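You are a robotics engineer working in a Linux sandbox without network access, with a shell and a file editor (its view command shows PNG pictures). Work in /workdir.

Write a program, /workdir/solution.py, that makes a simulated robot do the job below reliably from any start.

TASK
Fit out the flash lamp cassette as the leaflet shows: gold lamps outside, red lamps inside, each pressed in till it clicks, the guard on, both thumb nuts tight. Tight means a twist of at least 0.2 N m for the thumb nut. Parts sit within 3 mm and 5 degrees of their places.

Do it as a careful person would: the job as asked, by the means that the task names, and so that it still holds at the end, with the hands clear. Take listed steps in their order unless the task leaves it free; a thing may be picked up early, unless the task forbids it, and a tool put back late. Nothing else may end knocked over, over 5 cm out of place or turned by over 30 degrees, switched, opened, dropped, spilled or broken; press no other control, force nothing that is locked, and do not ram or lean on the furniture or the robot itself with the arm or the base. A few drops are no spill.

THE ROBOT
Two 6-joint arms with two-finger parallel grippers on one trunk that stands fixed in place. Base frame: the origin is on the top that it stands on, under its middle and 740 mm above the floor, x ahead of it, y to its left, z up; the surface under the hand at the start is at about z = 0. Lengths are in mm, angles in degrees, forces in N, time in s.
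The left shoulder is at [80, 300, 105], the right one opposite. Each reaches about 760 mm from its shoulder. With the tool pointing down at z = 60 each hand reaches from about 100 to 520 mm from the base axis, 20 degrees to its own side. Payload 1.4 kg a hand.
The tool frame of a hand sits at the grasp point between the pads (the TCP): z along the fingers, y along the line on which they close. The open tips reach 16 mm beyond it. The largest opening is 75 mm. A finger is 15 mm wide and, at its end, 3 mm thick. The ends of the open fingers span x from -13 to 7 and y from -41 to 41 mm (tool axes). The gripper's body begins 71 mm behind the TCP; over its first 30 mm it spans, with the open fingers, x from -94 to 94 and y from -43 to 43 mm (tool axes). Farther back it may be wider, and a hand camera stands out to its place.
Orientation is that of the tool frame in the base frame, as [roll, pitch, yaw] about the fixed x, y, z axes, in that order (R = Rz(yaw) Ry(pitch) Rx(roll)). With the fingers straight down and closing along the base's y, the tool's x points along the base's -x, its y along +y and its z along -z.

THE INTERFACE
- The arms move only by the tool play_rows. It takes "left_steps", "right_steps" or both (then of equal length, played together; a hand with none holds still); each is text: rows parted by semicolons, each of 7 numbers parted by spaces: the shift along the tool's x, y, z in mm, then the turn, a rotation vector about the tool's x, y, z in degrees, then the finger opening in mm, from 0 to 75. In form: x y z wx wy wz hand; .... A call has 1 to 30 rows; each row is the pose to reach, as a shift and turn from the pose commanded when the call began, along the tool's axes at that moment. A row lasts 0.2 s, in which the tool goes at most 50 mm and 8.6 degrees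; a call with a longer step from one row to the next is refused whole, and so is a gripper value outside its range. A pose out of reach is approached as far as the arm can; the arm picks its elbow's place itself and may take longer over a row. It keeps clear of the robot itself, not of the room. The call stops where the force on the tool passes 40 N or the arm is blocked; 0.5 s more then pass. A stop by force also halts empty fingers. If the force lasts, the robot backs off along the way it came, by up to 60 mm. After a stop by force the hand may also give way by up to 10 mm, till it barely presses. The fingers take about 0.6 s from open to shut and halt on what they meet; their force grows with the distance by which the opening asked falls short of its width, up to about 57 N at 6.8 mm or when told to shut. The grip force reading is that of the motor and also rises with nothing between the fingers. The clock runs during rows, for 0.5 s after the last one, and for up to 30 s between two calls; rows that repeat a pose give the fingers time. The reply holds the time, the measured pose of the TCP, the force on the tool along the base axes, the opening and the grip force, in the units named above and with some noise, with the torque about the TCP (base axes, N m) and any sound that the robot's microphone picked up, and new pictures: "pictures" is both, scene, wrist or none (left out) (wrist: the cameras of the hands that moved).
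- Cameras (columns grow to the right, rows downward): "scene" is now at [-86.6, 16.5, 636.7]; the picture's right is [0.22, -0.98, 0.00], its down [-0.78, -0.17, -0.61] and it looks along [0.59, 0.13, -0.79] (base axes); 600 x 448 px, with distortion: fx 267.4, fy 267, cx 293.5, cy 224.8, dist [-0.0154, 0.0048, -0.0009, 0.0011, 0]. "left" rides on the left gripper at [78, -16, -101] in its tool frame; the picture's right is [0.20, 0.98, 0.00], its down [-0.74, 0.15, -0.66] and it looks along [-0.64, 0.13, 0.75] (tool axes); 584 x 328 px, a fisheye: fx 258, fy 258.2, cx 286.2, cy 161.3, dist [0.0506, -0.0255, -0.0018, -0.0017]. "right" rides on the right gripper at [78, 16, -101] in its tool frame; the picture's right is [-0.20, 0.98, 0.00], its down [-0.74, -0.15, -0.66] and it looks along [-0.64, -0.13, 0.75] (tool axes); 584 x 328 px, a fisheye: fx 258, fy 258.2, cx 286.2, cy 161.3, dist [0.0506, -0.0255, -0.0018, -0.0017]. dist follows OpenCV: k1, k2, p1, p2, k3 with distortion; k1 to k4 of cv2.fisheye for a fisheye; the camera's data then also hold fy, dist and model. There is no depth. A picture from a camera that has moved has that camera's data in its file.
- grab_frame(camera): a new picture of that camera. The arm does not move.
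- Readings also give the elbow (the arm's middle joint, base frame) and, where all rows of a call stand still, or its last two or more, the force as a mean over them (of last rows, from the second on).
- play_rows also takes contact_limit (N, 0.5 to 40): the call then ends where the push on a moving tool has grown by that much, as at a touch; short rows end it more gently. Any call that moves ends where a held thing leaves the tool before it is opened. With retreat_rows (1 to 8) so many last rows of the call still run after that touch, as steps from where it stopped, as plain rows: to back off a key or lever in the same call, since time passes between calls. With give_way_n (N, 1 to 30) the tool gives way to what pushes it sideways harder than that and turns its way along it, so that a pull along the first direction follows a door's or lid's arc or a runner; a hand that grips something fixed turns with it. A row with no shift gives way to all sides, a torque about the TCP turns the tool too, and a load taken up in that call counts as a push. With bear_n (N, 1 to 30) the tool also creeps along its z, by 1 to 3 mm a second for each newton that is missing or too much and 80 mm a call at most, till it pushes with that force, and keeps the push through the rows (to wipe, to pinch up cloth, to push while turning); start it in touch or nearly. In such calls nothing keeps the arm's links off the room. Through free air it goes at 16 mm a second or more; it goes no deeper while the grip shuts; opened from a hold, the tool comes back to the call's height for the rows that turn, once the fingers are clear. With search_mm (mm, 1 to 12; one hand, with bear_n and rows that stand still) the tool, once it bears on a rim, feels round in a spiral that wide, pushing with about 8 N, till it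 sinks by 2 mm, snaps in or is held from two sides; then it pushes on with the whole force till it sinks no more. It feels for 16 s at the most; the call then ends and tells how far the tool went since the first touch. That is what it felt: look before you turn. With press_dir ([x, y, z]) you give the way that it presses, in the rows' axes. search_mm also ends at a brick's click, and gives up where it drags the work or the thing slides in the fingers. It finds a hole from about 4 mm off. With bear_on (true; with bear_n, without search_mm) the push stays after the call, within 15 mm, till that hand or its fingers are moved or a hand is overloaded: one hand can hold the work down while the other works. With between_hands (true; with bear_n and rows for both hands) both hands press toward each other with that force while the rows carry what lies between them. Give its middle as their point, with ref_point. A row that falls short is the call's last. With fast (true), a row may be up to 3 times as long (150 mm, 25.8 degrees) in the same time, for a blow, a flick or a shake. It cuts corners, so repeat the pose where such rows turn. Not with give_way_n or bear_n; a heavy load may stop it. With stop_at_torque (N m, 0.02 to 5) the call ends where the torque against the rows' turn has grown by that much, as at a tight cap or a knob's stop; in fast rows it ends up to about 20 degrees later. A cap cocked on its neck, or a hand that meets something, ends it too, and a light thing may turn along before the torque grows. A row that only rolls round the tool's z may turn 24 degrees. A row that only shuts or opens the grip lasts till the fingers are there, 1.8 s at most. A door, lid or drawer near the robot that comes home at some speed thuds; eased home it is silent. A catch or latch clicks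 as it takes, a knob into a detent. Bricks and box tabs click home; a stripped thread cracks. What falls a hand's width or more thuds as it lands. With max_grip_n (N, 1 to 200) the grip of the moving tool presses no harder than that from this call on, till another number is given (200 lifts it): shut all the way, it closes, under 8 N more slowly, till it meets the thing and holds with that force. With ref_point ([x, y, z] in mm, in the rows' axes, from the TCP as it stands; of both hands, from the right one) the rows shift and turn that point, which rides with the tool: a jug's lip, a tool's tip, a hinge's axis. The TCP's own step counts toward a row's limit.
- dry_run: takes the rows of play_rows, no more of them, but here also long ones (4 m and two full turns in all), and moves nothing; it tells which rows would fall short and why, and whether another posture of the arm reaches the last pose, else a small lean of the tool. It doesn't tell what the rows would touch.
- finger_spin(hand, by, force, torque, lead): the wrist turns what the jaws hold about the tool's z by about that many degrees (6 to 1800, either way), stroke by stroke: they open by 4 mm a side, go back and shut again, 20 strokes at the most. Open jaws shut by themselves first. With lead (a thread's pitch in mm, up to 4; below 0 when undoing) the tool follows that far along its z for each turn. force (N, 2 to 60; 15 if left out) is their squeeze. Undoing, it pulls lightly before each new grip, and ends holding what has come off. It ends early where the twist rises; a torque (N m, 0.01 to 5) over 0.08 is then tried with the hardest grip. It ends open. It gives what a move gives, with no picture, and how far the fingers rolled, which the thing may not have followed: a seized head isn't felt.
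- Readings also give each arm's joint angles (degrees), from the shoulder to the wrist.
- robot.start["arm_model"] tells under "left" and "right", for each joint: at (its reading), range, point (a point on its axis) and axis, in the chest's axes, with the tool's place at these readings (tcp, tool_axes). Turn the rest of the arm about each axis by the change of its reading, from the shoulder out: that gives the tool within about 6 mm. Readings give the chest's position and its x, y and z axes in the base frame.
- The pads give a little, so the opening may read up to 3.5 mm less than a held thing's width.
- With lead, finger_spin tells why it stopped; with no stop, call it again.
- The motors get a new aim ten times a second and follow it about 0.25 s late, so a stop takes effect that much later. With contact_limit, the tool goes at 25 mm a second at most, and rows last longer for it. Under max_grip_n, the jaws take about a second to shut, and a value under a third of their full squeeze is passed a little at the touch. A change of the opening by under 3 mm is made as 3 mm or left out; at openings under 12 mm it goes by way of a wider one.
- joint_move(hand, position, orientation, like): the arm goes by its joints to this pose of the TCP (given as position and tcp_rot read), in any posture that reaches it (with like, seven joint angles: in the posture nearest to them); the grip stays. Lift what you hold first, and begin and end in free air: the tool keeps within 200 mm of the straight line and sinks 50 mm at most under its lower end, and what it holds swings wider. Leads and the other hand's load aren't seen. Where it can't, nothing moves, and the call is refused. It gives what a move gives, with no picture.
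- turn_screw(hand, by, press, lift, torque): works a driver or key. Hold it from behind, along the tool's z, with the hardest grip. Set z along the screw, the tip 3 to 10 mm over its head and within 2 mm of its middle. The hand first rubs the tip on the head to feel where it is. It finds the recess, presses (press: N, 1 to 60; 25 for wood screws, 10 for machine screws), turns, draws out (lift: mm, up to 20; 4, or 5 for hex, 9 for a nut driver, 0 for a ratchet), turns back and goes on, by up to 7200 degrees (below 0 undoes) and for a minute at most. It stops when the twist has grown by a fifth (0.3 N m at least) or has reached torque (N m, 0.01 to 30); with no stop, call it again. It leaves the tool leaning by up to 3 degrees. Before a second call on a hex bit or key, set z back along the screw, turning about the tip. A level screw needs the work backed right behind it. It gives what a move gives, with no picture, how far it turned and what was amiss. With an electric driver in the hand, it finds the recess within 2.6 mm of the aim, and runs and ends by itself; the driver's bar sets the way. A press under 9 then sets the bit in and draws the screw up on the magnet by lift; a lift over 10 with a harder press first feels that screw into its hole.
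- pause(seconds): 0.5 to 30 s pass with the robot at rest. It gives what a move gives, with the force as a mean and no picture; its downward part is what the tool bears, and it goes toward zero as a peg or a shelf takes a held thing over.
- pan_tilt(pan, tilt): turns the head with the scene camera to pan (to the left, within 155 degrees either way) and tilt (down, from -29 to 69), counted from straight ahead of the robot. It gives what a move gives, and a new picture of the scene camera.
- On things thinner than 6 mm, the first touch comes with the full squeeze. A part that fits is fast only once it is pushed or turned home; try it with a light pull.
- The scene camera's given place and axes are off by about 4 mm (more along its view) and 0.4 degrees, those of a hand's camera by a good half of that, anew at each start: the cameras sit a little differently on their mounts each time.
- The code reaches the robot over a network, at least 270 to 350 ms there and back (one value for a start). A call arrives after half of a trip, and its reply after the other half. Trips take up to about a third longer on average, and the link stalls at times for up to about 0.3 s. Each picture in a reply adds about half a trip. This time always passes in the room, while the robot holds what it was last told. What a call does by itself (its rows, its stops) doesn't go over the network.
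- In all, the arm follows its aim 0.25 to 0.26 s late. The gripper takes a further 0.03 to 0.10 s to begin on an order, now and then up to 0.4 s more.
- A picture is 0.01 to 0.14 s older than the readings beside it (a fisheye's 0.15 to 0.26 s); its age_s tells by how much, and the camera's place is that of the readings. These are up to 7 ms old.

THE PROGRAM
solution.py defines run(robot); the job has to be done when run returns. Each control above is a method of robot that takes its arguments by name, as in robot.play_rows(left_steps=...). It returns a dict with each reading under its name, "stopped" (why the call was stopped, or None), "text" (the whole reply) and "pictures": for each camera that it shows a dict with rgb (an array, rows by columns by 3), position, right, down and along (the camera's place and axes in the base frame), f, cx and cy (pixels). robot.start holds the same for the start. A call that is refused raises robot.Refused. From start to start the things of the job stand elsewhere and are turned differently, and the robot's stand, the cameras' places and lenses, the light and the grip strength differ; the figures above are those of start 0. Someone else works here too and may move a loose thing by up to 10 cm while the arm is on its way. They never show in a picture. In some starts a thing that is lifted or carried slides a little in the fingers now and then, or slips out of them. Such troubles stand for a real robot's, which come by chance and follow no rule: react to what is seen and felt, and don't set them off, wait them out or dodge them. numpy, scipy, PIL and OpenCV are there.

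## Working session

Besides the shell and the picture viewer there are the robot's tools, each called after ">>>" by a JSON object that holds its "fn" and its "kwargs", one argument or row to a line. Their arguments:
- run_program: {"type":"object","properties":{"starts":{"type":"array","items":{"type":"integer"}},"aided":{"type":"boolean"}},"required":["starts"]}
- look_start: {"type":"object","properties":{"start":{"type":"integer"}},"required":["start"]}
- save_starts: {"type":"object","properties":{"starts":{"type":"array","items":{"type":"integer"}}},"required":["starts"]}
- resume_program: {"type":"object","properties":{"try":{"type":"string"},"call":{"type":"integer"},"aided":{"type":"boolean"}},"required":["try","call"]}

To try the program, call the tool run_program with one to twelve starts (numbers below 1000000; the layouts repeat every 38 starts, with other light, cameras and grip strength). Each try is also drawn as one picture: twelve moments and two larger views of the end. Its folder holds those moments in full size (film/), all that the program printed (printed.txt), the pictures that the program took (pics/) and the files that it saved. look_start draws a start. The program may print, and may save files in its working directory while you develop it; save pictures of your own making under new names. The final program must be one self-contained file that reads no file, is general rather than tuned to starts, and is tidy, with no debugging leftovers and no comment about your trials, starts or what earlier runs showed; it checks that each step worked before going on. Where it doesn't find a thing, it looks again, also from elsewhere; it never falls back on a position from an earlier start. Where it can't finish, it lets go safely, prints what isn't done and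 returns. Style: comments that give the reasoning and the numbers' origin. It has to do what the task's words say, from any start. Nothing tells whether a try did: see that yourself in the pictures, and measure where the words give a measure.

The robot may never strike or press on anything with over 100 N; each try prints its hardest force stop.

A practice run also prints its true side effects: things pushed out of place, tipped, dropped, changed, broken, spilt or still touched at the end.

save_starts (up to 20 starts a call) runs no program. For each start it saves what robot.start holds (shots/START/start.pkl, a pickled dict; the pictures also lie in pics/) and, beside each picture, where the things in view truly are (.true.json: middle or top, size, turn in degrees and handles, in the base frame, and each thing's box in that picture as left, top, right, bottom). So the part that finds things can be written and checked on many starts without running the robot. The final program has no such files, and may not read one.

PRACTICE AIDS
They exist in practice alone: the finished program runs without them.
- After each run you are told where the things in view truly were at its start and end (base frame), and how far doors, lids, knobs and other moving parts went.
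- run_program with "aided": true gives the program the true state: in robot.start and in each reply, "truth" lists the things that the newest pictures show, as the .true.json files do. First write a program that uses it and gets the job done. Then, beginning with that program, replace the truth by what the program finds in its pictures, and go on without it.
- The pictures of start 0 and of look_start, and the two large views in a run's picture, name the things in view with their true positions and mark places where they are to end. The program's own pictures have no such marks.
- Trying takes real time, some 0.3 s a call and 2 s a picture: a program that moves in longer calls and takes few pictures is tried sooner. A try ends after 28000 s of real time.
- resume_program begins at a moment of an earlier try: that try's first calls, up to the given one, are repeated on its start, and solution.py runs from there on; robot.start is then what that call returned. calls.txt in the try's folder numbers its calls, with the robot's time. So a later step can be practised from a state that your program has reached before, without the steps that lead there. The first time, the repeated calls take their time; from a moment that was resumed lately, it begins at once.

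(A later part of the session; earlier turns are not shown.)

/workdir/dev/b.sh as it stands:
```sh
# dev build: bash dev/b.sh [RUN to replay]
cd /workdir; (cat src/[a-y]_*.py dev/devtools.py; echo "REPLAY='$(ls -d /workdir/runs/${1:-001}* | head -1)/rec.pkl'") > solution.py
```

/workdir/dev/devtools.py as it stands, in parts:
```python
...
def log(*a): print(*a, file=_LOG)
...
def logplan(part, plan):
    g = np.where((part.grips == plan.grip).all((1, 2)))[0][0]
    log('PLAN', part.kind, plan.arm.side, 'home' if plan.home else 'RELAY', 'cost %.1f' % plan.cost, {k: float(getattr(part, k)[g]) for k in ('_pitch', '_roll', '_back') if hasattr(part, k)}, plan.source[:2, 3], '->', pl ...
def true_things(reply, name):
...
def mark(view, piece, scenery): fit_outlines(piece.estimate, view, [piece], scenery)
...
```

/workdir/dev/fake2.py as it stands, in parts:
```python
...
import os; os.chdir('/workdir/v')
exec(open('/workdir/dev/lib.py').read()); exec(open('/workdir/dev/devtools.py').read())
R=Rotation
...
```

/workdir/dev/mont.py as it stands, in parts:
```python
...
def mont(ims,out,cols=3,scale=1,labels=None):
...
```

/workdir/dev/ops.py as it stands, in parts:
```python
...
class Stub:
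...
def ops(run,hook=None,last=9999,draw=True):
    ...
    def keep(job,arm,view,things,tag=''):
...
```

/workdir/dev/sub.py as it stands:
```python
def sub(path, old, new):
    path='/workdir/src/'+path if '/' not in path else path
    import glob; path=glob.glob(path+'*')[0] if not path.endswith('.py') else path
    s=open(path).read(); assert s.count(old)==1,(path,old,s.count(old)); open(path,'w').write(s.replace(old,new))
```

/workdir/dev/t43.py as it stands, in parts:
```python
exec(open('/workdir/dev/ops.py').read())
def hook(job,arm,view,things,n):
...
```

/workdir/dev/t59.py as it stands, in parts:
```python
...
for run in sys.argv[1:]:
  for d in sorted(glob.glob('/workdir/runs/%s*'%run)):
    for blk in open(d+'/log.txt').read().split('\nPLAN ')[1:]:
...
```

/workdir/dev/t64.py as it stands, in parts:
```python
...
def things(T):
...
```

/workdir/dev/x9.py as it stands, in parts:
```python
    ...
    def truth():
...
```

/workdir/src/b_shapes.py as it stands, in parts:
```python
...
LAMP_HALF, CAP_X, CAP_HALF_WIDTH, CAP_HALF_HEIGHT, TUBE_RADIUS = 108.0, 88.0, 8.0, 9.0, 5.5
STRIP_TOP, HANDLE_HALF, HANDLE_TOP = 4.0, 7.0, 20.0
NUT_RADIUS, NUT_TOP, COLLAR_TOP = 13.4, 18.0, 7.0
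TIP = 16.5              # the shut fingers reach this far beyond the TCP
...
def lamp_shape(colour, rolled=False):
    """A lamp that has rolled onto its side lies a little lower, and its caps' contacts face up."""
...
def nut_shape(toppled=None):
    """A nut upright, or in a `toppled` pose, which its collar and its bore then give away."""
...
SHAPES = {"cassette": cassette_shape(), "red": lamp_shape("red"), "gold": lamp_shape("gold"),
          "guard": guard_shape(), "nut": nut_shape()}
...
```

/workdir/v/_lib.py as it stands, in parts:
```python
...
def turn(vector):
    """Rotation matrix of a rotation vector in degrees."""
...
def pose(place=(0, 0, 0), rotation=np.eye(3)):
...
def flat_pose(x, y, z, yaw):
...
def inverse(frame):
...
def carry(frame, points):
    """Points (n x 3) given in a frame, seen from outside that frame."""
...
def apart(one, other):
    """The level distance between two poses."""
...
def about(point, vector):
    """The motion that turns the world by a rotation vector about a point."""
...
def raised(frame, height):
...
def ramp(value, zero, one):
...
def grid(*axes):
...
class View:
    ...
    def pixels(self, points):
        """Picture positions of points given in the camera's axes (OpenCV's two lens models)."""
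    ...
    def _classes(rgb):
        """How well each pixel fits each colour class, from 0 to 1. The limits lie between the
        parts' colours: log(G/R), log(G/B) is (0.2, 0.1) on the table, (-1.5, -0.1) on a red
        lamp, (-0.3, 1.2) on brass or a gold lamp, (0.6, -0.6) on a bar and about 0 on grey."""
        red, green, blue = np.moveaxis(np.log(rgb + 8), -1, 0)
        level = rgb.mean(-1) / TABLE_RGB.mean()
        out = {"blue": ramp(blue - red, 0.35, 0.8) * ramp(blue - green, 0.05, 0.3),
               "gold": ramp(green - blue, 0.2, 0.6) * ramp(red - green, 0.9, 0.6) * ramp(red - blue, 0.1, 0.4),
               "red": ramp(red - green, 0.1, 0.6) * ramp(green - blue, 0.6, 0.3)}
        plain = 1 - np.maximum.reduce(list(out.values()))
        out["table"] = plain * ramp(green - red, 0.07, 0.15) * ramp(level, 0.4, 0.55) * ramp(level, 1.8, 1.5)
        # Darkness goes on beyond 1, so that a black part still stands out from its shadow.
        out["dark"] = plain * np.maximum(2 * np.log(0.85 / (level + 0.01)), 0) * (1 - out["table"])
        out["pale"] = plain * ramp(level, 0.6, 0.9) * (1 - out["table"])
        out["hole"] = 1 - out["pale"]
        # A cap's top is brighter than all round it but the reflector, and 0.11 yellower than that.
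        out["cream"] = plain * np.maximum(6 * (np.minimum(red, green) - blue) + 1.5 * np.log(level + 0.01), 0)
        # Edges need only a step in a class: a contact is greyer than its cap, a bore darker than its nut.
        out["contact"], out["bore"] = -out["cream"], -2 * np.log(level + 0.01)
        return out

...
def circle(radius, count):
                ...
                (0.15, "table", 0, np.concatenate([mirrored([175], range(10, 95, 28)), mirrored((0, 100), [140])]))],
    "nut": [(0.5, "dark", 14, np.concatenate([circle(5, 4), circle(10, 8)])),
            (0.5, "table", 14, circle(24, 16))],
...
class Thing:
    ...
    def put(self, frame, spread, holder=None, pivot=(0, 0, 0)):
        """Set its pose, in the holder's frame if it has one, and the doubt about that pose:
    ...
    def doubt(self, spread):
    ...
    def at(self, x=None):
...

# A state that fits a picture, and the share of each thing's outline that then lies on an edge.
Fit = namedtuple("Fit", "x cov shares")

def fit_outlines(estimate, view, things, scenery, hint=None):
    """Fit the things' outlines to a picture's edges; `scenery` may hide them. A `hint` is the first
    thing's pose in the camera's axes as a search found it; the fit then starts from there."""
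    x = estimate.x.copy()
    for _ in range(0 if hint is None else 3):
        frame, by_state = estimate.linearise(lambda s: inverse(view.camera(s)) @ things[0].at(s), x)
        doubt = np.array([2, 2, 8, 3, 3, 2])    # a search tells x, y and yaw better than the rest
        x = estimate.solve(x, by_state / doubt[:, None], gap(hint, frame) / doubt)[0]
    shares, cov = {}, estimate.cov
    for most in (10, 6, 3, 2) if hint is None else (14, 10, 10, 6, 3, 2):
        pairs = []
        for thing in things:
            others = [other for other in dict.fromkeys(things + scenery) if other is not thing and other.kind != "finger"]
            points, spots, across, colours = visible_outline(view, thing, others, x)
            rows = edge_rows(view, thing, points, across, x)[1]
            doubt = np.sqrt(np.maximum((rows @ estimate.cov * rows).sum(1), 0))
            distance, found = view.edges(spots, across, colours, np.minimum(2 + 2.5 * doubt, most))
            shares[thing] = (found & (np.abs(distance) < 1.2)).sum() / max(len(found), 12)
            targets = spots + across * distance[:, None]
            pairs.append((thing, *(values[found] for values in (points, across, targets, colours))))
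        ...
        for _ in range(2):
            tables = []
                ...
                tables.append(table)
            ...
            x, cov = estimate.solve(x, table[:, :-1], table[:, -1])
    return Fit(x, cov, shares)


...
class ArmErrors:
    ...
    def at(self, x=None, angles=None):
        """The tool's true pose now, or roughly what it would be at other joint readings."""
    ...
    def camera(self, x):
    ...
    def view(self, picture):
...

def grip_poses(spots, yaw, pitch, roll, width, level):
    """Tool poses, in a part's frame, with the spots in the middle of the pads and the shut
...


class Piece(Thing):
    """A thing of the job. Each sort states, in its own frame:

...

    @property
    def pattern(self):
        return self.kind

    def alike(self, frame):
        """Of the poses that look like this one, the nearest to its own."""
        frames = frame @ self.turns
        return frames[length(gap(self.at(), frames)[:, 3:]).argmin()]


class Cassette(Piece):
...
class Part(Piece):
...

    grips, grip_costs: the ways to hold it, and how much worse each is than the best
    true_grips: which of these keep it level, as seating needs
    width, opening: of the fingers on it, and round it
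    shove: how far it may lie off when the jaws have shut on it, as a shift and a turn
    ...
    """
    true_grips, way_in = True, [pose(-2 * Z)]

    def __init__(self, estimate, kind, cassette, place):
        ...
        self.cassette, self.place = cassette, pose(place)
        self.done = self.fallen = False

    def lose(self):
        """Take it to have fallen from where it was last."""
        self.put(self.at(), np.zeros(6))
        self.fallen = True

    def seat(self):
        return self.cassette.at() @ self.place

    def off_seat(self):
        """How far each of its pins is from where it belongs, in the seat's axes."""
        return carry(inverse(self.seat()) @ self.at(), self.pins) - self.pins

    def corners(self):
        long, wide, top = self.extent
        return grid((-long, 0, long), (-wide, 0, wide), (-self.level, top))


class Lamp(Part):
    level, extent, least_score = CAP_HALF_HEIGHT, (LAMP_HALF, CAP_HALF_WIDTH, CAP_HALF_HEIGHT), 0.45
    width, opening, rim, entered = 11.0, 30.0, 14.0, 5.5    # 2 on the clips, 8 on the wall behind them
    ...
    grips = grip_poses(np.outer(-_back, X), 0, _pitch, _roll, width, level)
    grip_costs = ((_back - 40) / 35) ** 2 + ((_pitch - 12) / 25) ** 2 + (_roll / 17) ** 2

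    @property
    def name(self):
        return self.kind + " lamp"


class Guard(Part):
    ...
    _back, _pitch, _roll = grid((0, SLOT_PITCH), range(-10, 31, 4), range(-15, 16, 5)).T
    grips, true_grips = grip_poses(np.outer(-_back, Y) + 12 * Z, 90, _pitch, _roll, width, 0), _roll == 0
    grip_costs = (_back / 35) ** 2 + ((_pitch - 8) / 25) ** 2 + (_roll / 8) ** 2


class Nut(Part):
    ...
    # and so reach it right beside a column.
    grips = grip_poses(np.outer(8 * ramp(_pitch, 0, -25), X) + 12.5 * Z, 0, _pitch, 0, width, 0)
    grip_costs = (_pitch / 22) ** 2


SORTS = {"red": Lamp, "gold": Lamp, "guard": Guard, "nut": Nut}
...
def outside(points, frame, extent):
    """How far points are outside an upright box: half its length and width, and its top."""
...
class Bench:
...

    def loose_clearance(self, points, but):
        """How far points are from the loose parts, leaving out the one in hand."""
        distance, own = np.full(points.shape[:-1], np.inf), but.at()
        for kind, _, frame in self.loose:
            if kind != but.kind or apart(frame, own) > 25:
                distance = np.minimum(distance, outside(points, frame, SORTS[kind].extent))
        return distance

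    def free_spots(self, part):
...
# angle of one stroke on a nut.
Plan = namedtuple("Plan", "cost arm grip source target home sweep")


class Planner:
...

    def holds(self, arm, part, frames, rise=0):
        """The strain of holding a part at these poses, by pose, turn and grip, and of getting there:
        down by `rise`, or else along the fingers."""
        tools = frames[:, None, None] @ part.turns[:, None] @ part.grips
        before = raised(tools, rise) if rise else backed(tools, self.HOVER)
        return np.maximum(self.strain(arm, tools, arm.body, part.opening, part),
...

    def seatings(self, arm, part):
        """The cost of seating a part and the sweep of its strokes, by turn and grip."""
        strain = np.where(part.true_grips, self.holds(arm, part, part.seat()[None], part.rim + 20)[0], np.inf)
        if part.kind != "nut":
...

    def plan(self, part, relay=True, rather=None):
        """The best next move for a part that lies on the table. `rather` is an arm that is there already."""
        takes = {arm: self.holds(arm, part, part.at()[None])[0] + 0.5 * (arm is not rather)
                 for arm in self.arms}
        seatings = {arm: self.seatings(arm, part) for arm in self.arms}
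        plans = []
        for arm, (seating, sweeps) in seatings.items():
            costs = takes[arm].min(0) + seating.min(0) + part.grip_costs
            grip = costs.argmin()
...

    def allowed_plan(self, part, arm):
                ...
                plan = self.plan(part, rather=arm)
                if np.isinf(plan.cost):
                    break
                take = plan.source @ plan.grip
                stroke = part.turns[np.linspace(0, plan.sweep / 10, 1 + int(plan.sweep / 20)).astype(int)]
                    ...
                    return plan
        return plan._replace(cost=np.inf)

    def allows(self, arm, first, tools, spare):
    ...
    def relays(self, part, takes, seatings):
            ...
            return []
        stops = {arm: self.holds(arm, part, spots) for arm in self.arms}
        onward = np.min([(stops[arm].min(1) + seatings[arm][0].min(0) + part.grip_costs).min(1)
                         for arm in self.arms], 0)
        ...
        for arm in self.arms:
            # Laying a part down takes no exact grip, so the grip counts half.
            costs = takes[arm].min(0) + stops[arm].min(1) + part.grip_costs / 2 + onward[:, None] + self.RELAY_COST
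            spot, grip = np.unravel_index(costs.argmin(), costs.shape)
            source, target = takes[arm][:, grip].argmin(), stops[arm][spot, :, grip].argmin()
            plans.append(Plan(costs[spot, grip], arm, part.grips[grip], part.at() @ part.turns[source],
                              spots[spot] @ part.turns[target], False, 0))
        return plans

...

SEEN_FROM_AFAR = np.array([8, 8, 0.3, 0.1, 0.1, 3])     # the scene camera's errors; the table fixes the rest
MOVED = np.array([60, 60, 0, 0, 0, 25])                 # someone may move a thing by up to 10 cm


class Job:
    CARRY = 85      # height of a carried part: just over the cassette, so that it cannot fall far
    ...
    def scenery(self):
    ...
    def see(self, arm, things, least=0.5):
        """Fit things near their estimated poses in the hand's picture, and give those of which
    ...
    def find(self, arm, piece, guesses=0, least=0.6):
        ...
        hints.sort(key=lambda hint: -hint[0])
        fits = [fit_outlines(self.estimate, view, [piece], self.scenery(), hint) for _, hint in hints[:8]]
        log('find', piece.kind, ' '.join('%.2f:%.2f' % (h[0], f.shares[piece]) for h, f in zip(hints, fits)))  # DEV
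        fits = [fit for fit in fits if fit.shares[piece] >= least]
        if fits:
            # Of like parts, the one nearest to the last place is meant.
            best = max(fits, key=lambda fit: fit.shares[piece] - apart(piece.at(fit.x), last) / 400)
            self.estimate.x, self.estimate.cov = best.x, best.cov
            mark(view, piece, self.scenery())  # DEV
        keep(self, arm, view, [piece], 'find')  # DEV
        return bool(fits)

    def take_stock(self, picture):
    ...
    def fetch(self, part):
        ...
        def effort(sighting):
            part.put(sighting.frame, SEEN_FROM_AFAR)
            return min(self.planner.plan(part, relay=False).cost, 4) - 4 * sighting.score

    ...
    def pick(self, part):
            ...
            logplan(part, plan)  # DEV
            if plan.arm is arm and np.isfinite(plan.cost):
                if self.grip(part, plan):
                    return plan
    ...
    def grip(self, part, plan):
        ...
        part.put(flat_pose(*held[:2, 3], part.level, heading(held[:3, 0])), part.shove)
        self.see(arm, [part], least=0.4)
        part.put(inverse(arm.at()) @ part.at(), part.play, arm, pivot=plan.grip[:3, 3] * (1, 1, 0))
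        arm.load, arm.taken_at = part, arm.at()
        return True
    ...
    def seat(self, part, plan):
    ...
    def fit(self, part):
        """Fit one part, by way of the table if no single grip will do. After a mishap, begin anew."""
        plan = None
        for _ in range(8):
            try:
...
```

```bash
cd /workdir && cat dev/ops.py; cat > dev/e2.py <<'E'
import sys; sys.path.insert(0,'dev')
from sub import sub
sub('c_','''        # Edges need only a step''','''        out["nut"] = np.maximum(out["dark"], out["gold"])       # a toppled one shows its brass collar
        # Edges need only a step''')
sub('c_','''"nut": [(0.5, "dark", 14,''','''"nut": [(0.5, "nut", 14,''')
sub('e_','''# A state that fits a picture, and the share of each thing's outline that then lies on an edge.
Fit = namedtuple("Fit", "x cov shares")''','''# A state that fits a picture, the share of each thing's outline that then lies on an edge,
# and how many more of its outline's points do so than do not.
Fit = namedtuple("Fit", "x cov shares votes")''')
sub('e_','shares, cov = {}, estimate.cov','shares, votes, cov = {}, {}, estimate.cov')
sub('e_','''            shares[thing] = (found & (np.abs(distance) < 1.2)).sum() / max(len(found), 12)
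''','''            on_edge = (found & (np.abs(distance) < 1.2)).sum()
            shares[thing], votes[thing] = on_edge / max(len(found), 12), 2 * on_edge - len(found)
''')
sub('e_','return Fit(x, cov, shares)','return Fit(x, cov, shares, votes)')

sub('h_','''class Piece(Thing):''','''# How to handle a part that lies in one way: the turns that leave it looking the same, the tool
# poses that hold it, their costs, and those that lay it down again, upright or nearer to that.
Rest = namedtuple("Rest", "turns grips costs releases")


class Piece(Thing):''')
sub('h_','''    @property
    def pattern(self):
        return self.kind

''','''    @property
    def pattern(self):
        return self.kind

    @property
    def shapes(self):
        """The shapes in which it may be found lying."""
        return [self.shape]

''')
sub('h_','''    true_grips: which of these keep it level, as seating needs
''','''    seat_costs: how much worse again each is for seating it
''')
sub('h_','''    true_grips, way_in = True, [pose(-2 * Z)]
''','''    seat_costs, way_in = 0, [pose(-2 * Z)]
''')
sub('h_','''        self.done = self.fallen = False

''','''        self.done = self.fallen = False
        self.rests = {self.shape: Rest(self.turns, self.grips, self.grip_costs, self.grips), **dict(self.toppled_rests())}

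    def toppled_rests(self):
        """The other ways in which it can lie after a fall, as (shape, rest)."""
        return []

    @property
    def shapes(self):
        return list(self.rests)

    @property
    def upright(self):
        return self.shape is SHAPES[self.kind]

    def expect(self, frame):
        """Take it to lie upright at a pose that is known only roughly."""
        self.shape = SHAPES[self.kind]
        self.put(frame, SEEN_FROM_AFAR)

''')
sub('h_','''    grip_costs = ((_back - 40) / 35) ** 2 + ((_pitch - 12) / 25) ** 2 + (_roll / 17) ** 2

    @property
    def name(self):
        return self.kind + " lamp"
''','''    _lean = ((_pitch - 12) / 25) ** 2 + (_roll / 17) ** 2
    grip_costs = ((_back - 40) / 35) ** 2 + _lean
    seat_costs = 3 * (_lean > 0.75)     # from there on a finger hides the far cap

    @property
    def name(self):
        return self.kind + " lamp"

    def toppled_rests(self):
        # Turned by 75 degrees, well past its caps' edges at 48, it falls onto the right side.
        back, pitch, roll = grid((30, 42, 54), (0, 10, 20), (-30, -24, 24, 30)).T
        axis = (CAP_HALF_WIDTH - CAP_HALF_HEIGHT) * Z
        grips = grip_poses(axis - np.outer(back, X), 0, pitch, roll, self.width, self.level)
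        releases = raised(about(axis, np.outer(-75 * np.sign(roll), X)) @ grips, 2)
        yield lamp_shape(self.kind, rolled=True), Rest(self.turns, grips, ((pitch - 10) / 25) ** 2, releases)
''')
sub('h_','''    grips, true_grips = grip_poses(np.outer(-_back, Y) + 12 * Z, 90, _pitch, _roll, width, 0), _roll == 0
    grip_costs = (_back / 35) ** 2 + ((_pitch - 8) / 25) ** 2 + (_roll / 8) ** 2
''','''    grips = grip_poses(np.outer(-_back, Y) + 12 * Z, 90, _pitch, _roll, width, 0)
    grip_costs = (_back / 35) ** 2 + ((_pitch - 8) / 25) ** 2 + (_roll / 8) ** 2
    seat_costs = np.where(_roll == 0, 0, np.inf)
''')
sub('h_','''    grips = grip_poses(np.outer(8 * ramp(_pitch, 0, -25), X) + 12.5 * Z, 0, _pitch, 0, width, 0)
    grip_costs = (_pitch / 22) ** 2
''','''    grips = grip_poses(np.outer(8 * ramp(_pitch, 0, -25), X) + NUT_MIDDLE * Z, 0, _pitch, 0, width, 0)
    grip_costs = (_pitch / 22) ** 2

    def toppled_rests(self):
        # It may lean on its collar, stand on its rim or lie on its head. A hand near the table can
        # turn it by 76 degrees, which tips it from its head onto its rim and from there upright.
        # The table: its tilt, the height of its head's middle, the turn back and the height then.
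        side, pitch = grid((0, 180), range(-38, 39, 4)).T
        for tilt, height, back, then in ((45, 13, 45, 12.5), (90, 13.4, 76, 14), (180, 5.5, 76, 14)):
            for yaw in [0] if tilt == 180 else range(0, 360, 60):
                frame, middle = flat_pose(0, 0, 0, yaw), height * Z
                shape = nut_shape(frame @ pose(middle, turn(Y * tilt)) @ pose(-NUT_MIDDLE * Z))
                grips = grip_poses(np.tile(middle, (len(side), 1)), side, pitch, 0, self.width, 0)
                releases = raised(about(middle, -Y * back) @ grips, then - height)
                yield shape, Rest(self.turns if tilt == 180 else pose()[None], frame @ grips, 0 * pitch, releases)
''')
sub('b_','NUT_RADIUS, NUT_TOP, COLLAR_TOP = 13.4, 18.0, 7.0','NUT_RADIUS, NUT_TOP, NUT_MIDDLE, COLLAR_TOP = 13.4, 18.0, 12.5, 7.0')
sub('k_','''SEEN_FROM_AFAR = np.array([8, 8, 0.3, 0.1, 0.1, 3])     # the scene camera's errors; the table fixes the rest
MOVED = np.array([60, 60, 0, 0, 0, 25])                 # someone may move a thing by up to 10 cm


''','''''')
sub('h_','''def grip_poses(''','''SEEN_FROM_AFAR = np.array([8, 8, 0.3, 0.1, 0.1, 3])     # the scene camera's errors; the table fixes the rest
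MOVED = np.array([60, 60, 0, 0, 0, 25])                 # someone may move a thing by up to 10 cm


def grip_poses(''')

sub('i_','''    def loose_clearance(self, points, but):
        """How far points are from the loose parts, leaving out the one in hand."""
        distance, own = np.full(points.shape[:-1], np.inf), but.at()
        for kind, _, frame in self.loose:
            if kind != but.kind or apart(frame, own) > 25:
                distance = np.minimum(distance, outside(points, frame, SORTS[kind].extent))
        return distance
''','''    def others(self, part):
        """The sightings of all loose parts but this one."""
        return [other for other in self.loose if other.kind != part.kind or apart(other.frame, part.at()) > 25]

    def loose_clearance(self, points, but):
        """How far points are from the loose parts, leaving out the one in hand."""
        distance = np.full(points.shape[:-1], np.inf)
        for kind, _, frame in self.others(but):
            distance = np.minimum(distance, outside(points, frame, SORTS[kind].extent))
        return distance
''')

sub('j_','''    def holds(self, arm, part, frames, rise=0):
        """The strain of holding a part at these poses, by pose, turn and grip, and of getting there:
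        down by `rise`, or else along the fingers."""
        tools = frames[:, None, None] @ part.turns[:, None] @ part.grips
''','''    def holds(self, arm, part, frames, grips, rise=0):
        """The strain of holding a part at these poses, by pose and grip, and of getting there:
        down by `rise`, or else along the fingers."""
        tools = frames[..., None, :, :] @ grips
''')
sub('j_','''np.where(part.true_grips, self.holds(arm, part, part.seat()[None], part.rim + 20)[0], np.inf)''','''self.holds(arm, part, part.seat() @ part.turns, part.grips, part.rim + 20) + part.seat_costs''')
sub('j_','''        takes = {arm: self.holds(arm, part, part.at()[None])[0] + 0.5 * (arm is not rather)
                 for arm in self.arms}
        seatings = {arm: self.seatings(arm, part) for arm in self.arms}
        plans = []
        for arm, (seating, sweeps) in seatings.items():
''','''        rest = part.rests[part.shape]
        takes = {arm: self.holds(arm, part, part.at() @ rest.turns, rest.grips) + 0.5 * (arm is not rather)
                 for arm in self.arms}
        seatings = {arm: self.seatings(arm, part) for arm in self.arms}
        plans = [NO_PLAN]
        for arm, (seating, sweeps) in seatings.items() if part.upright else ():
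''')
sub('j_','''Plan = namedtuple("Plan", "cost arm grip source target home sweep")
''','''Plan = namedtuple("Plan", "cost arm grip source target home sweep")
NO_PLAN = Plan(np.inf, *[None] * 6)
''')
sub('j_','''        return plan._replace(cost=np.inf)
''','''        return NO_PLAN
''')
sub('j_','''                if np.isinf(plan.cost):
                    break
''','''                if plan is NO_PLAN:
                    break
''')
sub('j_','''        stops = {arm: self.holds(arm, part, spots) for arm in self.arms}
''','''        rest, frames = part.rests[part.shape], spots[:, None] @ part.turns
        stops = {arm: self.holds(arm, part, frames, part.grips) for arm in self.arms}
''')
sub('j_','''            # Laying a part down takes no exact grip, so the grip counts half.
            costs = takes[arm].min(0) + stops[arm].min(1) + part.grip_costs / 2 + onward[:, None] + self.RELAY_COST
            spot, grip = np.unravel_index(costs.argmin(), costs.shape)
            source, target = takes[arm][:, grip].argmin(), stops[arm][spot, :, grip].argmin()
            plans.append(Plan(costs[spot, grip], arm, part.grips[grip], part.at() @ part.turns[source],
                              spots[spot] @ part.turns[target], False, 0))
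''','''            leaves = stops[arm] if part.upright else self.holds(arm, part, frames, rest.releases)
            # Laying a part down takes no exact grip, so the grip counts half.
            costs = takes[arm].min(0) + leaves.min(1) + rest.costs / 2 + onward[:, None] + self.RELAY_COST
            spot, grip = np.unravel_index(costs.argmin(), costs.shape)
            source = part.at() @ rest.turns[takes[arm][:, grip].argmin()]
            target = frames[spot, leaves[spot, :, grip].argmin()] @ rest.releases[grip] @ inverse(rest.grips[grip])
            plans.append(Plan(costs[spot, grip], arm, rest.grips[grip], source, target, False, 0))
''')

sub('k_','''        fits = [fit_outlines(self.estimate, view, [piece], self.scenery(), hint) for _, hint in hints[:8]]
        log('find', piece.kind, ' '.join('%.2f:%.2f' % (h[0], f.shares[piece]) for h, f in zip(hints, fits)))  # DEV
        fits = [fit for fit in fits if fit.shares[piece] >= least]
        if fits:
            # Of like parts, the one nearest to the last place is meant.
            best = max(fits, key=lambda fit: fit.shares[piece] - apart(piece.at(fit.x), last) / 400)
            self.estimate.x, self.estimate.cov = best.x, best.cov
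            mark(view, piece, self.scenery())  # DEV
        keep(self, arm, view, [piece], 'find')  # DEV
        return bool(fits)
''','''        best = None
        for score, hint in hints[:8]:
            fits = {}
            for shape in piece.shapes:
                piece.shape = shape
                fits[shape] = fit_outlines(self.estimate, view, [piece], self.scenery(), hint)
            shape = max(fits, key=lambda shape: fits[shape].votes[piece])
            fit = fits[shape]
            log('find', piece.kind, '%.2f:%.2f' % (score, fit.shares[piece]), 'shape', piece.shapes.index(shape), *[f.votes[piece] for f in fits.values()])  # DEV
            # Of like parts, the one nearest to the last place is meant.
            worth = fit.shares[piece] - apart(piece.at(fit.x), last) / 400
            if fit.shares[piece] >= least and (best is None or worth > best[0]):
                best = worth, shape, fit.x, fit.cov
        if best:
            _, piece.shape, self.estimate.x, self.estimate.cov = best
            mark(view, piece, self.scenery())  # DEV
        keep(self, arm, view, [piece], 'find')  # DEV
        return bool(best)
''')
sub('k_','''            part.put(sighting.frame, SEEN_FROM_AFAR)
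            return min(''','''            part.expect(sighting.frame)
            return min(''')
sub('k_','''                    part.put(sighting.frame, SEEN_FROM_AFAR)
''','''                    part.expect(sighting.frame)
''')
sub('k_','''            if np.isinf(plan.cost):
                break
            arm = plan.arm''','''            if plan is NO_PLAN:
                break
            arm = plan.arm''')
sub('k_','''            if plan.arm is arm and np.isfinite(plan.cost):
''','''            if plan.arm is arm:
''')
sub('k_','''        self.see(arm, [part], least=0.4)
        part.put(inverse(arm.at())''','''        self.see(arm, [part], least=0.4)
        self.bench.loose = self.bench.others(part)
        part.put(inverse(arm.at())''')
sub('k_','''"""Fit one part, by way of the table if no single grip will do. After a mishap, begin anew."""
        plan = None
        for _ in range(8):''','''"""Fit one part, by way of the table if it has toppled or no single grip will do. After a mishap, begin anew."""
        plan = None
        for _ in range(10):''')
sub('/workdir/dev/devtools.py','''    g = np.where((part.grips == plan.grip).all((1, 2)))[0][0]
''','''    if plan is NO_PLAN: return log('NO PLAN')
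    if not part.upright: return log('PLAN', part.kind, plan.arm.side, 'RELAY', 'cost %.1f' % plan.cost, 'TOPPLED', (plan.source @ plan.grip)[:3, 2], (plan.target @ plan.grip)[:3, 2], plan.source[:2, 3], '->', plan.target[:2, 3])
    g = np.where((part.grips == plan.grip).all((1, 2)))[0][0]
''')
E
python3 dev/e2.py; bash dev/b.sh 022; cat dev/fake2.py | head -80
```

```text
# vision-only replay of a try's filter operations with the present src. ops(run, hook, last)
import os; os.makedirs('/workdir/v/rp%d'%(os.getpid()%4 if os.environ.get('PAR') else 0),exist_ok=True); os.chdir('/workdir/v/rp%d'%(os.getpid()%4 if os.environ.get('PAR') else 0))
exec(open('/workdir/dev/lib.py').read()); exec(open('/workdir/dev/devtools.py').read())
def loadall(p):
    f=open(p,'rb'); out=[]
    while True:
        try: out.append(pickle.load(f))
        except EOFError: return out
class Stub:
    def __init__(s,start): s.start=start
    def grab_frame(s,camera): return s.grabs.pop(0)
_keep=keep
def ops(run,hook=None,last=9999,draw=True):
    global keep
    d=glob.glob(f'/workdir/runs/{run}*')[0]; R=loadall(d+'/rec.pkl'); rep={r[1]['time']:r[1] for r in R[::-1] if r[0] in('start','play_rows')}
    rob=Stub(R[0][1]); rob.grabs=[r[1] for r in R if r[0]=='grab_frame']; job=Job(rob); _N[0]=0; log('=====',run)
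    things={t.block.start:t for t in [job.cassette,*job.parts,*job.arms[0].fingers,*job.arms[1].fingers]}; arms={a.side:a for a in job.arms}
    def keep(job,arm,view,things,tag=''):
        if hook: hook(job,arm,view,things,_N[0])
        if draw: _keep(job,arm,view,things,tag)
        else: _N[0]+=1
    def dec(v):
        if isinstance(v,list): return [dec(u) for u in v]
        if isinstance(v,tuple) and v[0]=='tips': return arms[v[1]].tips_height
        if isinstance(v,tuple) and isinstance(v[0],str): return {'thing':things,'arm':arms,'reply':rep}[v[0]][v[1]]
        return v
    for name,a,k in loadall(d+'/ops.pkl'):
        if _N[0]>last: break
        a=[dec(v) for v in a]
        if name=='restore':
            if getattr(job,'_key',None) is None or not np.array_equal(job._key,a[0][1]): job._key,job._before=a[0][1],(job.estimate.x.copy(),job.estimate.cov.copy())
            job.estimate.x,job.estimate.cov=(p.copy() for p in job._before); continue
        cls,m=name.split('.')
        if os.environ.get('OLD'):
            if m=='loosen' and np.array_equal(a[2],[1.2,1.2,1.2,.5,.5,.5]): continue
            if m=='doubt' and a[0].holder: a[1]=a[0].play/3 if np.allclose(a[1][0],1/3) else a[0].play*(0,0,0,0,3,0) if a[1][0]==0 else a[0].play*0
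        if cls=='Job': a[0]=job
        if cls=='Filter': a[0]=job.estimate
        if m=='note': a[0].reply=a[1]
        if m=='put' and isinstance(a[-1],ArmErrors): a[1]=inverse(a[-1].at())@a[0].at(); a[2]=a[0].play
        if m=='put' and len(a)==3 and a[0].kind=='cassette' and job.bench.leaflet is None: job.bench.leaflet=pose()
        getattr(a[0],m)(*a[1:],**k)
    return job
def overlay(view,things,x=None,sc=3):
    im=cv2.resize((255*(view.rgb[:,:,::-1]/255)**.75).astype(np.uint8),None,fx=sc,fy=sc,interpolation=cv2.INTER_CUBIC)
    for t in things:
        xx=t.estimate.x if x is None else x; fr=inverse(view.camera(xx))@t.at(xx); eye=inverse(fr)[:3,3]
        for s in view.pixels(carry(fr,t.shape.outline(eye,2/258)[0])): cv2.circle(im,tuple((((s+.5)*sc-.5)*16).round().astype(int)),12,(0,255,0),-1,cv2.LINE_AA,4)
    return im
# kinematic stand-in with stubbed vision: checks logic, reach and clearances on all layouts
import os; os.chdir('/workdir/v')
exec(open('/workdir/dev/lib.py').read()); exec(open('/workdir/dev/devtools.py').read())
R=Rotation
class Fake:
    class Refused(Exception): pass
    def __init__(s,n):
        s.start=shot(n); s.st=dict(s.start); s.st['stopped']=None; s.st['text']=''; s.n=0; s.turned=0; s.pics=0; s.worst=(99,); s.room=(99,)
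    def play_rows(s,pictures='none',**k):
        s.st['stopped']=None; s.st['heard']='snap' if k.get('left_steps',k.get('right_steps')).count(';')==2 else None; s.pics+=pictures!='none'
        for side in ('left','right'):
            if side+'_steps' in k:
                rows=np.array([[float(v) for v in r.split()] for r in k[side+'_steps'].split(';')]); assert len(rows)<=30 and np.isfinite(rows).all()
                P=nudge(np.r_[np.zeros((1,6)),rows[:,:6]]); d=gap(P[:-1],P[1:]); m=3 if k.get('fast') else 1
                assert length(d[:,:3]).max()<=50*m and length(d[:,3:]).max()<=8.6*m,(d,k)
                T=pose(s.st[side+'_position'],R.from_euler('xyz',s.st[side+'_tcp_rot'],degrees=True).as_matrix())@P
                arm=s.job.arms[side=='right']; room=arm.linkage.room(arm.linkage.solve(T[1:])).min(); s.room=min(s.room,(round(room),s.st['time']))
                cl=s.job.bench.clearance(carry(T,arm.body)).min(); s.worst=min(s.worst,(round(cl),round(s.st['time'])))
                if 'stop_at_torque' in k:
                    s.turned+=length(d[:,3:]).sum()
                    if s.turned>2200: s.st['stopped']='torque'; T=T[:3]; Nut.down=50
                T=T[-1]; s.st[side+'_position']=list(T[:3,3]); s.st[side+'_tcp_rot']=list(R.from_matrix(T[:3,:3]).as_euler('xyz',degrees=True))
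                s.st[side+'_gripper_width']=rows[-1,6] or s.part.width
                s.st[side+'_torque']=[0,0,.5 if s.turned>2200 else .05]
                s.st['time']+=len(rows)*.2+.9
        s.n+=1; return dict(s.st)
    def __getattr__(s,n): return lambda **k: dict(s.st)
EXTRA={10:[(139,329)],21:[(133,365)],28:[(135,345)]}
for n in map(int,sys.argv[1:]) if sys.argv[1:] else range(38):
    f=Fake(n); job=f.job=Job(f); B=job.bench; T=truth(n); t0=time.time(); W=[]
    p=f.start['pictures']['scene']; C=given(p); B.chart(View(p,lambda x:C,None),C); k=0
    pts=B.cells; B.bare[:]=(pts[...,0]>110)&(pts[...,0]<600)
    for t in T:
        if t['name']=='lamp cassette': B.cassette.put(flat_pose(*t['centre'][:2],0,t['yaw']),np.zeros(6))
        if t['name']=='leaflet': B.leaflet=flat_pose(*t['centre'][:2],0,t['yaw']+180)@pose([0,96,0])
        kind={'quartz lamp':'lamp','lamp guard':'guard','thumb nut':'nut'}.get(t['name'])
        if kind=='lamp': kind=['red','gold'][k%2]; k+=1
        if kind: W.append(Sighting(kind,1,flat_pose(*t['centre'][:2],SORTS[kind].level,t['yaw'])))
    for e in EXTRA.get(n,[]): W.append(Sighting('nut',1,flat_pose(*e,0,0)))
    def stock(p): B.loose=list(W)
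    job.estimate.learn=lambda *a:None; job.take_stock=stock; job.see=lambda arm,things,**k:things; job.find=lambda *a,**k:True
    g,l=job.grip,job.lay_down
    def grip(part,plan):
        W.remove(min(W,key=lambda w:apart(w.frame,plan.source))) if 0 else W.pop(int(np.argmin([apart(w.frame,plan.source) for w in W]))); return g(part,plan)
    def lay(part,arm,tool): l(part,arm,tool); W.append(Sighting(part.kind,1,part.at()))
    job.grip,job.lay_down=grip,lay
    try:
        job.prepare()
        for part in job.parts: f.part=part; f.turned=0; job.fit(part)
        job.make_way(); res='ok'
    except Trouble as e: res=str(e)
    print(n,res,'calls',f.n,'time %.0f'%f.st['time'],'pics',f.pics,'clear',f.worst,'room',f.room,'cpu %.0f'%(time.time()-t0),flush=True)
```

```bash
cd /workdir && cat > dev/t65.py <<'E'
exec(open('/workdir/dev/ops.py').read())
LINES=[]
def log(*a):
    if a[0]=='find' and a[1] in('red','gold','nut'): LINES.append(a)
for d in sorted(glob.glob('/workdir/runs/%s*'%sys.argv[1])):
    LINES.clear(); run=d.split('/')[-1]
    try: ops(run,draw=False)
    except Exception as e: print('ERR',repr(e)[:80])
    print(run,' '.join('%s%s:%d/%d'%(a[1][0],'!' if a[4] else '',a[5],max(a[6:])) for a in LINES if float(a[2].split(':')[1])>=.6),flush=True)
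E
(PAR=1 timeout 560 python3 dev/t65.py 029 > v/o1.txt 2>&1 &  PAR=1 timeout 560 python3 dev/t65.py 022 > v/o2.txt 2>&1; wait); cat v/o1.txt v/o2.txt
```

```text
ERR ValueError('The truth value of an array with more than one element is ambiguous.
029_start10 
ERR ValueError('The truth value of an array with more than one element is ambiguous.
029_start18 
ERR ValueError('The truth value of an array with more than one element is ambiguous.
029_start20 
ERR ValueError('The truth value of an array with more than one element is ambiguous.
029_start21 
ERR ValueError('The truth value of an array with more than one element is ambiguous.
029_start37 
ERR ValueError('The truth value of an array with more than one element is ambiguous.
029_start7 
ERR ValueError('The truth value of an array with more than one element is ambiguous.
022_start0 
ERR ValueError('The truth value of an array with more than one element is ambiguous.
022_start1 
ERR ValueError('The truth value of an array with more than one element is ambiguous.
022_start3 
ERR ValueError('The truth value of an array with more than one element is ambiguous.
022_start4 
ERR ValueError('The truth value of an array with more than one element is ambiguous.
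022_start5 
ERR ValueError('The truth value of an array with more than one element is ambiguous.
022_start6 
```

```bash
cd /workdir && sed -i "s/if a\[0\]=='find' and/if isinstance(a[0],str) and a[0]=='find' and/; s/except Exception as e: print('ERR',repr(e)\[:80\])/except Exception as e: import traceback; print(traceback.format_exc()[-600:])/" dev/t65.py && (PAR=1 timeout 560 python3 dev/t65.py 029 > v/o1.txt 2>&1 &  PAR=1 timeout 560 python3 dev/t65.py 022 > v/o2.txt 2>&1; wait); head -30 v/o1.txt; head -12 v/o2.txt
```

```text
Traceback (most recent call last):
  File "/workdir/dev/t65.py", line 7, in <module>
    try: ops(run,draw=False)
         ~~~^^^^^^^^^^^^^^^^
  File "<string>", line 29, in ops
  File "<string>", line 24, in dec
ValueError: The truth value of an array with more than one element is ambiguous. Use a.any() or a.all()

029_start10 
Traceback (most recent call last):
  File "/workdir/dev/t65.py", line 7, in <module>
    try: ops(run,draw=False)
         ~~~^^^^^^^^^^^^^^^^
  File "<string>", line 29, in ops
  File "<string>", line 24, in dec
ValueError: The truth value of an array with more than one element is ambiguous. Use a.any() or a.all()

029_start18 
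Traceback (most recent call last):
  File "/workdir/dev/t65.py", line 7, in <module>
    try: ops(run,draw=False)
         ~~~^^^^^^^^^^^^^^^^
  File "<string>", line 29, in ops
  File "<string>", line 24, in dec
ValueError: The truth value of an array with more than one element is ambiguous. Use a.any() or a.all()

029_start20 
Traceback (most recent call last):
  File "/workdir/dev/t65.py", line 7, in <module>
    try: ops(run,draw=False)
Traceback (most recent call last):
  File "/workdir/dev/t65.py", line 7, in <module>
    try: ops(run,draw=False)
         ~~~^^^^^^^^^^^^^^^^
  File "<string>", line 29, in ops
  File "<string>", line 24, in dec
ValueError: The truth value of an array with more than one element is ambiguous. Use a.any() or a.all()

022_start0 
Traceback (most recent call last):
  File "/workdir/dev/t65.py", line 7, in <module>
    try: ops(run,draw=False)
```

```bash
cd /workdir && sed -i "s/if isinstance(v,tuple) and v\[0\]=='tips'/if isinstance(v,tuple) and isinstance(v[0],str) and v[0]=='tips'/" dev/ops.py && (PAR=1 timeout 560 python3 dev/t65.py 029 > v/o1.txt 2>&1 &  PAR=1 timeout 560 python3 dev/t65.py 022 > v/o2.txt 2>&1; wait); head -20 v/o1.txt; head -12 v/o2.txt
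```

```text
029_start10 r:113/74 r:110/90 r:83/53 g:99/75 g:110/85 n:33/17 n:26/13 n:34/29 n:32/25
029_start18 r:120/69 r:69/54 r:108/75 r:70/45 g:117/88 g:101/81 n:32/23 n:30/24 n:32/29 n:23/17 n:32/28
029_start20 r:111/83 r:114/77 r:70/55 r:104/83 r:68/54 r:103/79 r:116/89 g:111/78 g:125/102 g:95/58 n:31/25 n:34/29
029_start21 r:120/94 r:90/59 r:76/56 r:75/45 r:66/47 r:72/37 r:73/43 r:75/53 r:69/49
029_start37 r:115/76 r:115/102 r:109/85 r:98/64 g:110/84 g:109/74 n:32/25 n:34/25 n:32/19
029_start7 r:113/86 r:98/60 r:108/61 g:104/67 g:92/66 n:34/27 n:30/28 n:32/27
022_start0 r:118/82 r:66/55 r:116/79 r:98/60 g:115/85 g:112/76 n:31/26 n:30/26 n:31/25
022_start1 r:127/96 r:123/68 r:122/83 g:112/59 g:117/81 n:32/26 n!:-4/15 n:33/28
022_start3 r:128/92 r:114/86 r:113/82 g:102/80 g:97/76 g:120/90 n:33/27 n:31/24 n:32/26 n:33/26
022_start4 r:120/79 r:97/64 r:98/93 r:104/80 g:112/72 g:113/80 n:33/24 n:32/27
022_start5 r:126/90 r:133/101 r:125/84 r:126/92 g:117/93 g:101/100 g:105/73 n:32/25 n:31/25 n:32/28
022_start6 r:103/79 r!:89/95 r:127/86 r:124/85 r:115/87 g:126/89 g:102/76 n:37/11 n:33/27
```

```bash
cd /workdir && cat > dev/t66.py <<'E'
exec(open('/workdir/dev/ops.py').read())
ims=[]
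def show(run,idx):
    def hook(job,arm,view,things,n):
        if n in idx:
            t=things[0]; old=t.shape
            for t.shape in t.shapes:
                t.doubt([1,1,0,0,0,.5]); fit=fit_outlines(job.estimate,view,[t],job.scenery()); sp,_,col,d,f,_,_=t.seen
                im=cv2.resize((255*(view.rgb[...,::-1]/255)**.9).astype(np.uint8),None,fx=5,fy=5,interpolation=cv2.INTER_CUBIC)
                for s,dd,ff in zip(sp,d,f): cv2.circle(im,tuple(((s+.5)*5-.5).round().astype(int)),2,(0,255,0) if ff and abs(dd)<1.2 else (0,0,255) if ff else (255,0,0),-1)
                p=(view.pixels(carry(inverse(view.camera(fit.x))@t.at(fit.x),t.pins))*5).astype(int); p=p[p[:,1].argmin()]
                ims.append(np.pad(im,((160,160),(160,160),(0,0)))[p[1]:p[1]+320,p[0]:p[0]+320]); print(run,n,fit.votes[t],len(sp))
            t.shape=old
    ops(run,hook,max(idx),draw=False)
show('029_start21',[17,20,21,25,30]); 
L=[int(l.split()[1]) for l in open(glob.glob('/workdir/runs/022_start6*')[0]+'/log.txt') if 'pic' in l and 'find red' in l]; show('022_start6',L[1:2])
mont(ims,'/workdir/v/a.png',4,1)
E
python3 dev/t66.py
```

```text
029_start21 17 90 98
029_start21 17 57 119
029_start21 20 76 102
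029_start21 20 49 119
029_start21 21 89 129
029_start21 21 26 160
029_start21 25 74 100
029_start21 25 46 118
029_start21 30 70 96
029_start21 30 46 114
022_start6 17 126 132
022_start6 17 84 162
```

View /workdir/v/a.png

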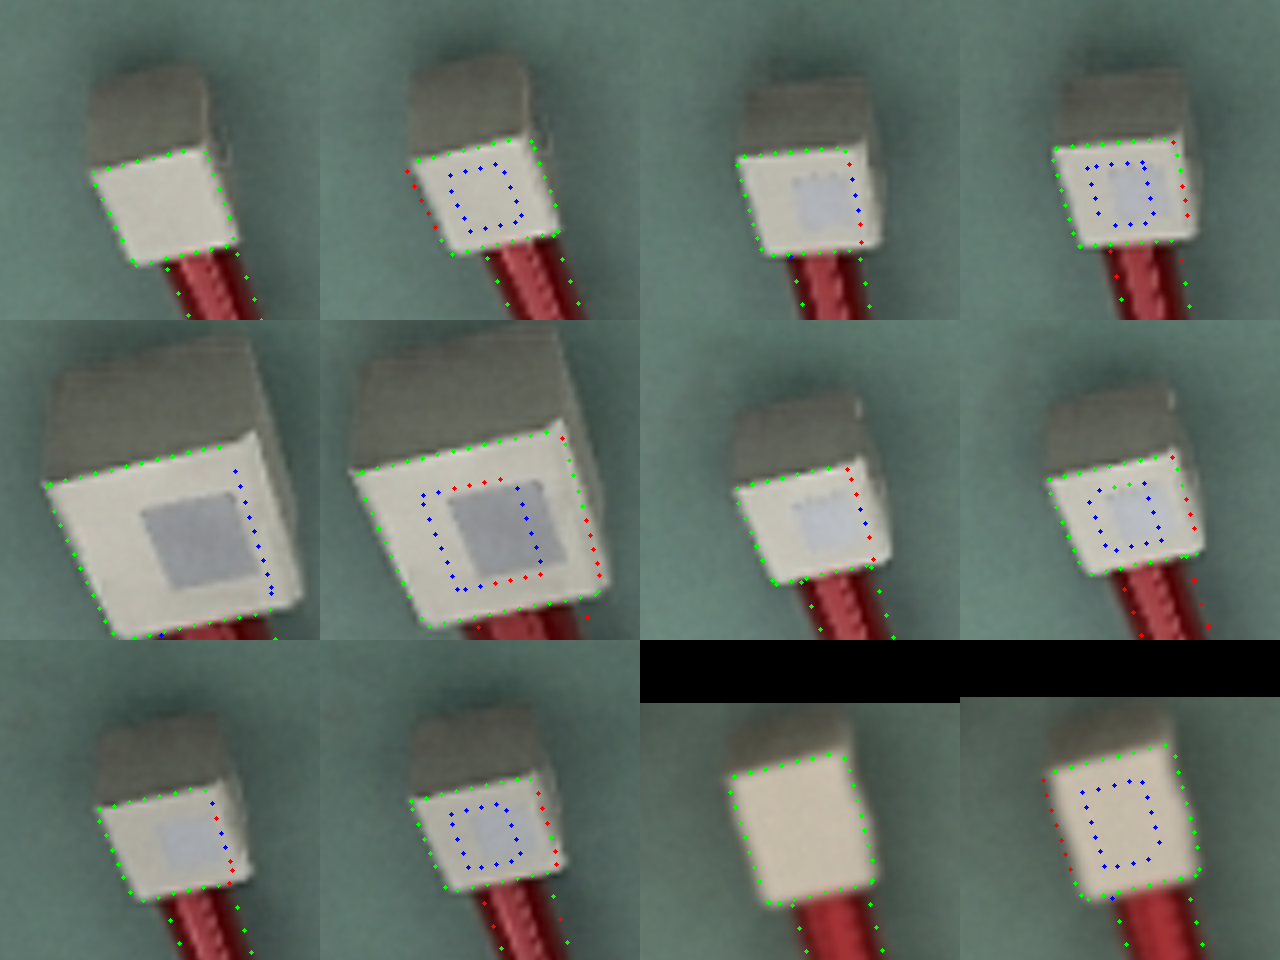

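```bash
cd /workdir && cat > dev/t67.py <<'E'
exec(open('/workdir/dev/ops.py').read())
print([t for t in truth(2) if 'quartz' in t['name']][0])
ims=[]
def face(view,cam,frame,origin,u,v,hu,hv):
    a,b=np.meshgrid(np.arange(-hu,hu,.05),np.arange(-hv,hv,.05)); P=origin+a[...,None]*u+b[...,None]*v
    sp=view.pixels(carry(inverse(cam)@frame,P)).astype(np.float32)
    im=cv2.remap(view.rgb[...,::-1].astype(np.uint8),sp[...,0],sp[...,1],cv2.INTER_CUBIC)
    for k in range(-12,13,2):
        cv2.line(im,(0,int((k+hv)*20)),(8 if k else 20,int((k+hv)*20)),(0,0,255)); cv2.line(im,(int((k+hu)*20),0),(int((k+hu)*20),8 if k else 20),(0,0,255))
    return im
def show(run,idx,side):
    def hook(job,arm,view,things,n):
        if n in idx:
            t=things[-1]; cam=view.camera(job.estimate.x); fr=t.at(); eye=(inverse(fr)@cam)[:3,3]; e=np.sign(eye[0])
            ims.append(face(view,cam,fr,np.array([98*e,8*np.sign(eye[1]),0]),e*X,-Z,14,14) if side else face(view,cam,fr,np.array([98*e,0,7]),e*X,e*Y,14,14))
    ops(run,hook,max(idx),draw=False)
show('029_start20',[26,27,30],True); show('029_start21',[21,22,26],False)
mont(ims,'/workdir/v/a.png',3,.8)
E
python3 dev/t67.py
```

```text
{'name': 'quartz lamp', 'centre': [337.0, -203.0, 9.0], 'size': [216.0, 16.0, 18.0], 'yaw': -89.0, 'tilt': 0, 'foot_top_z': [0.0, 18.0], 'box': [249, -72, 527, 55]}
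```

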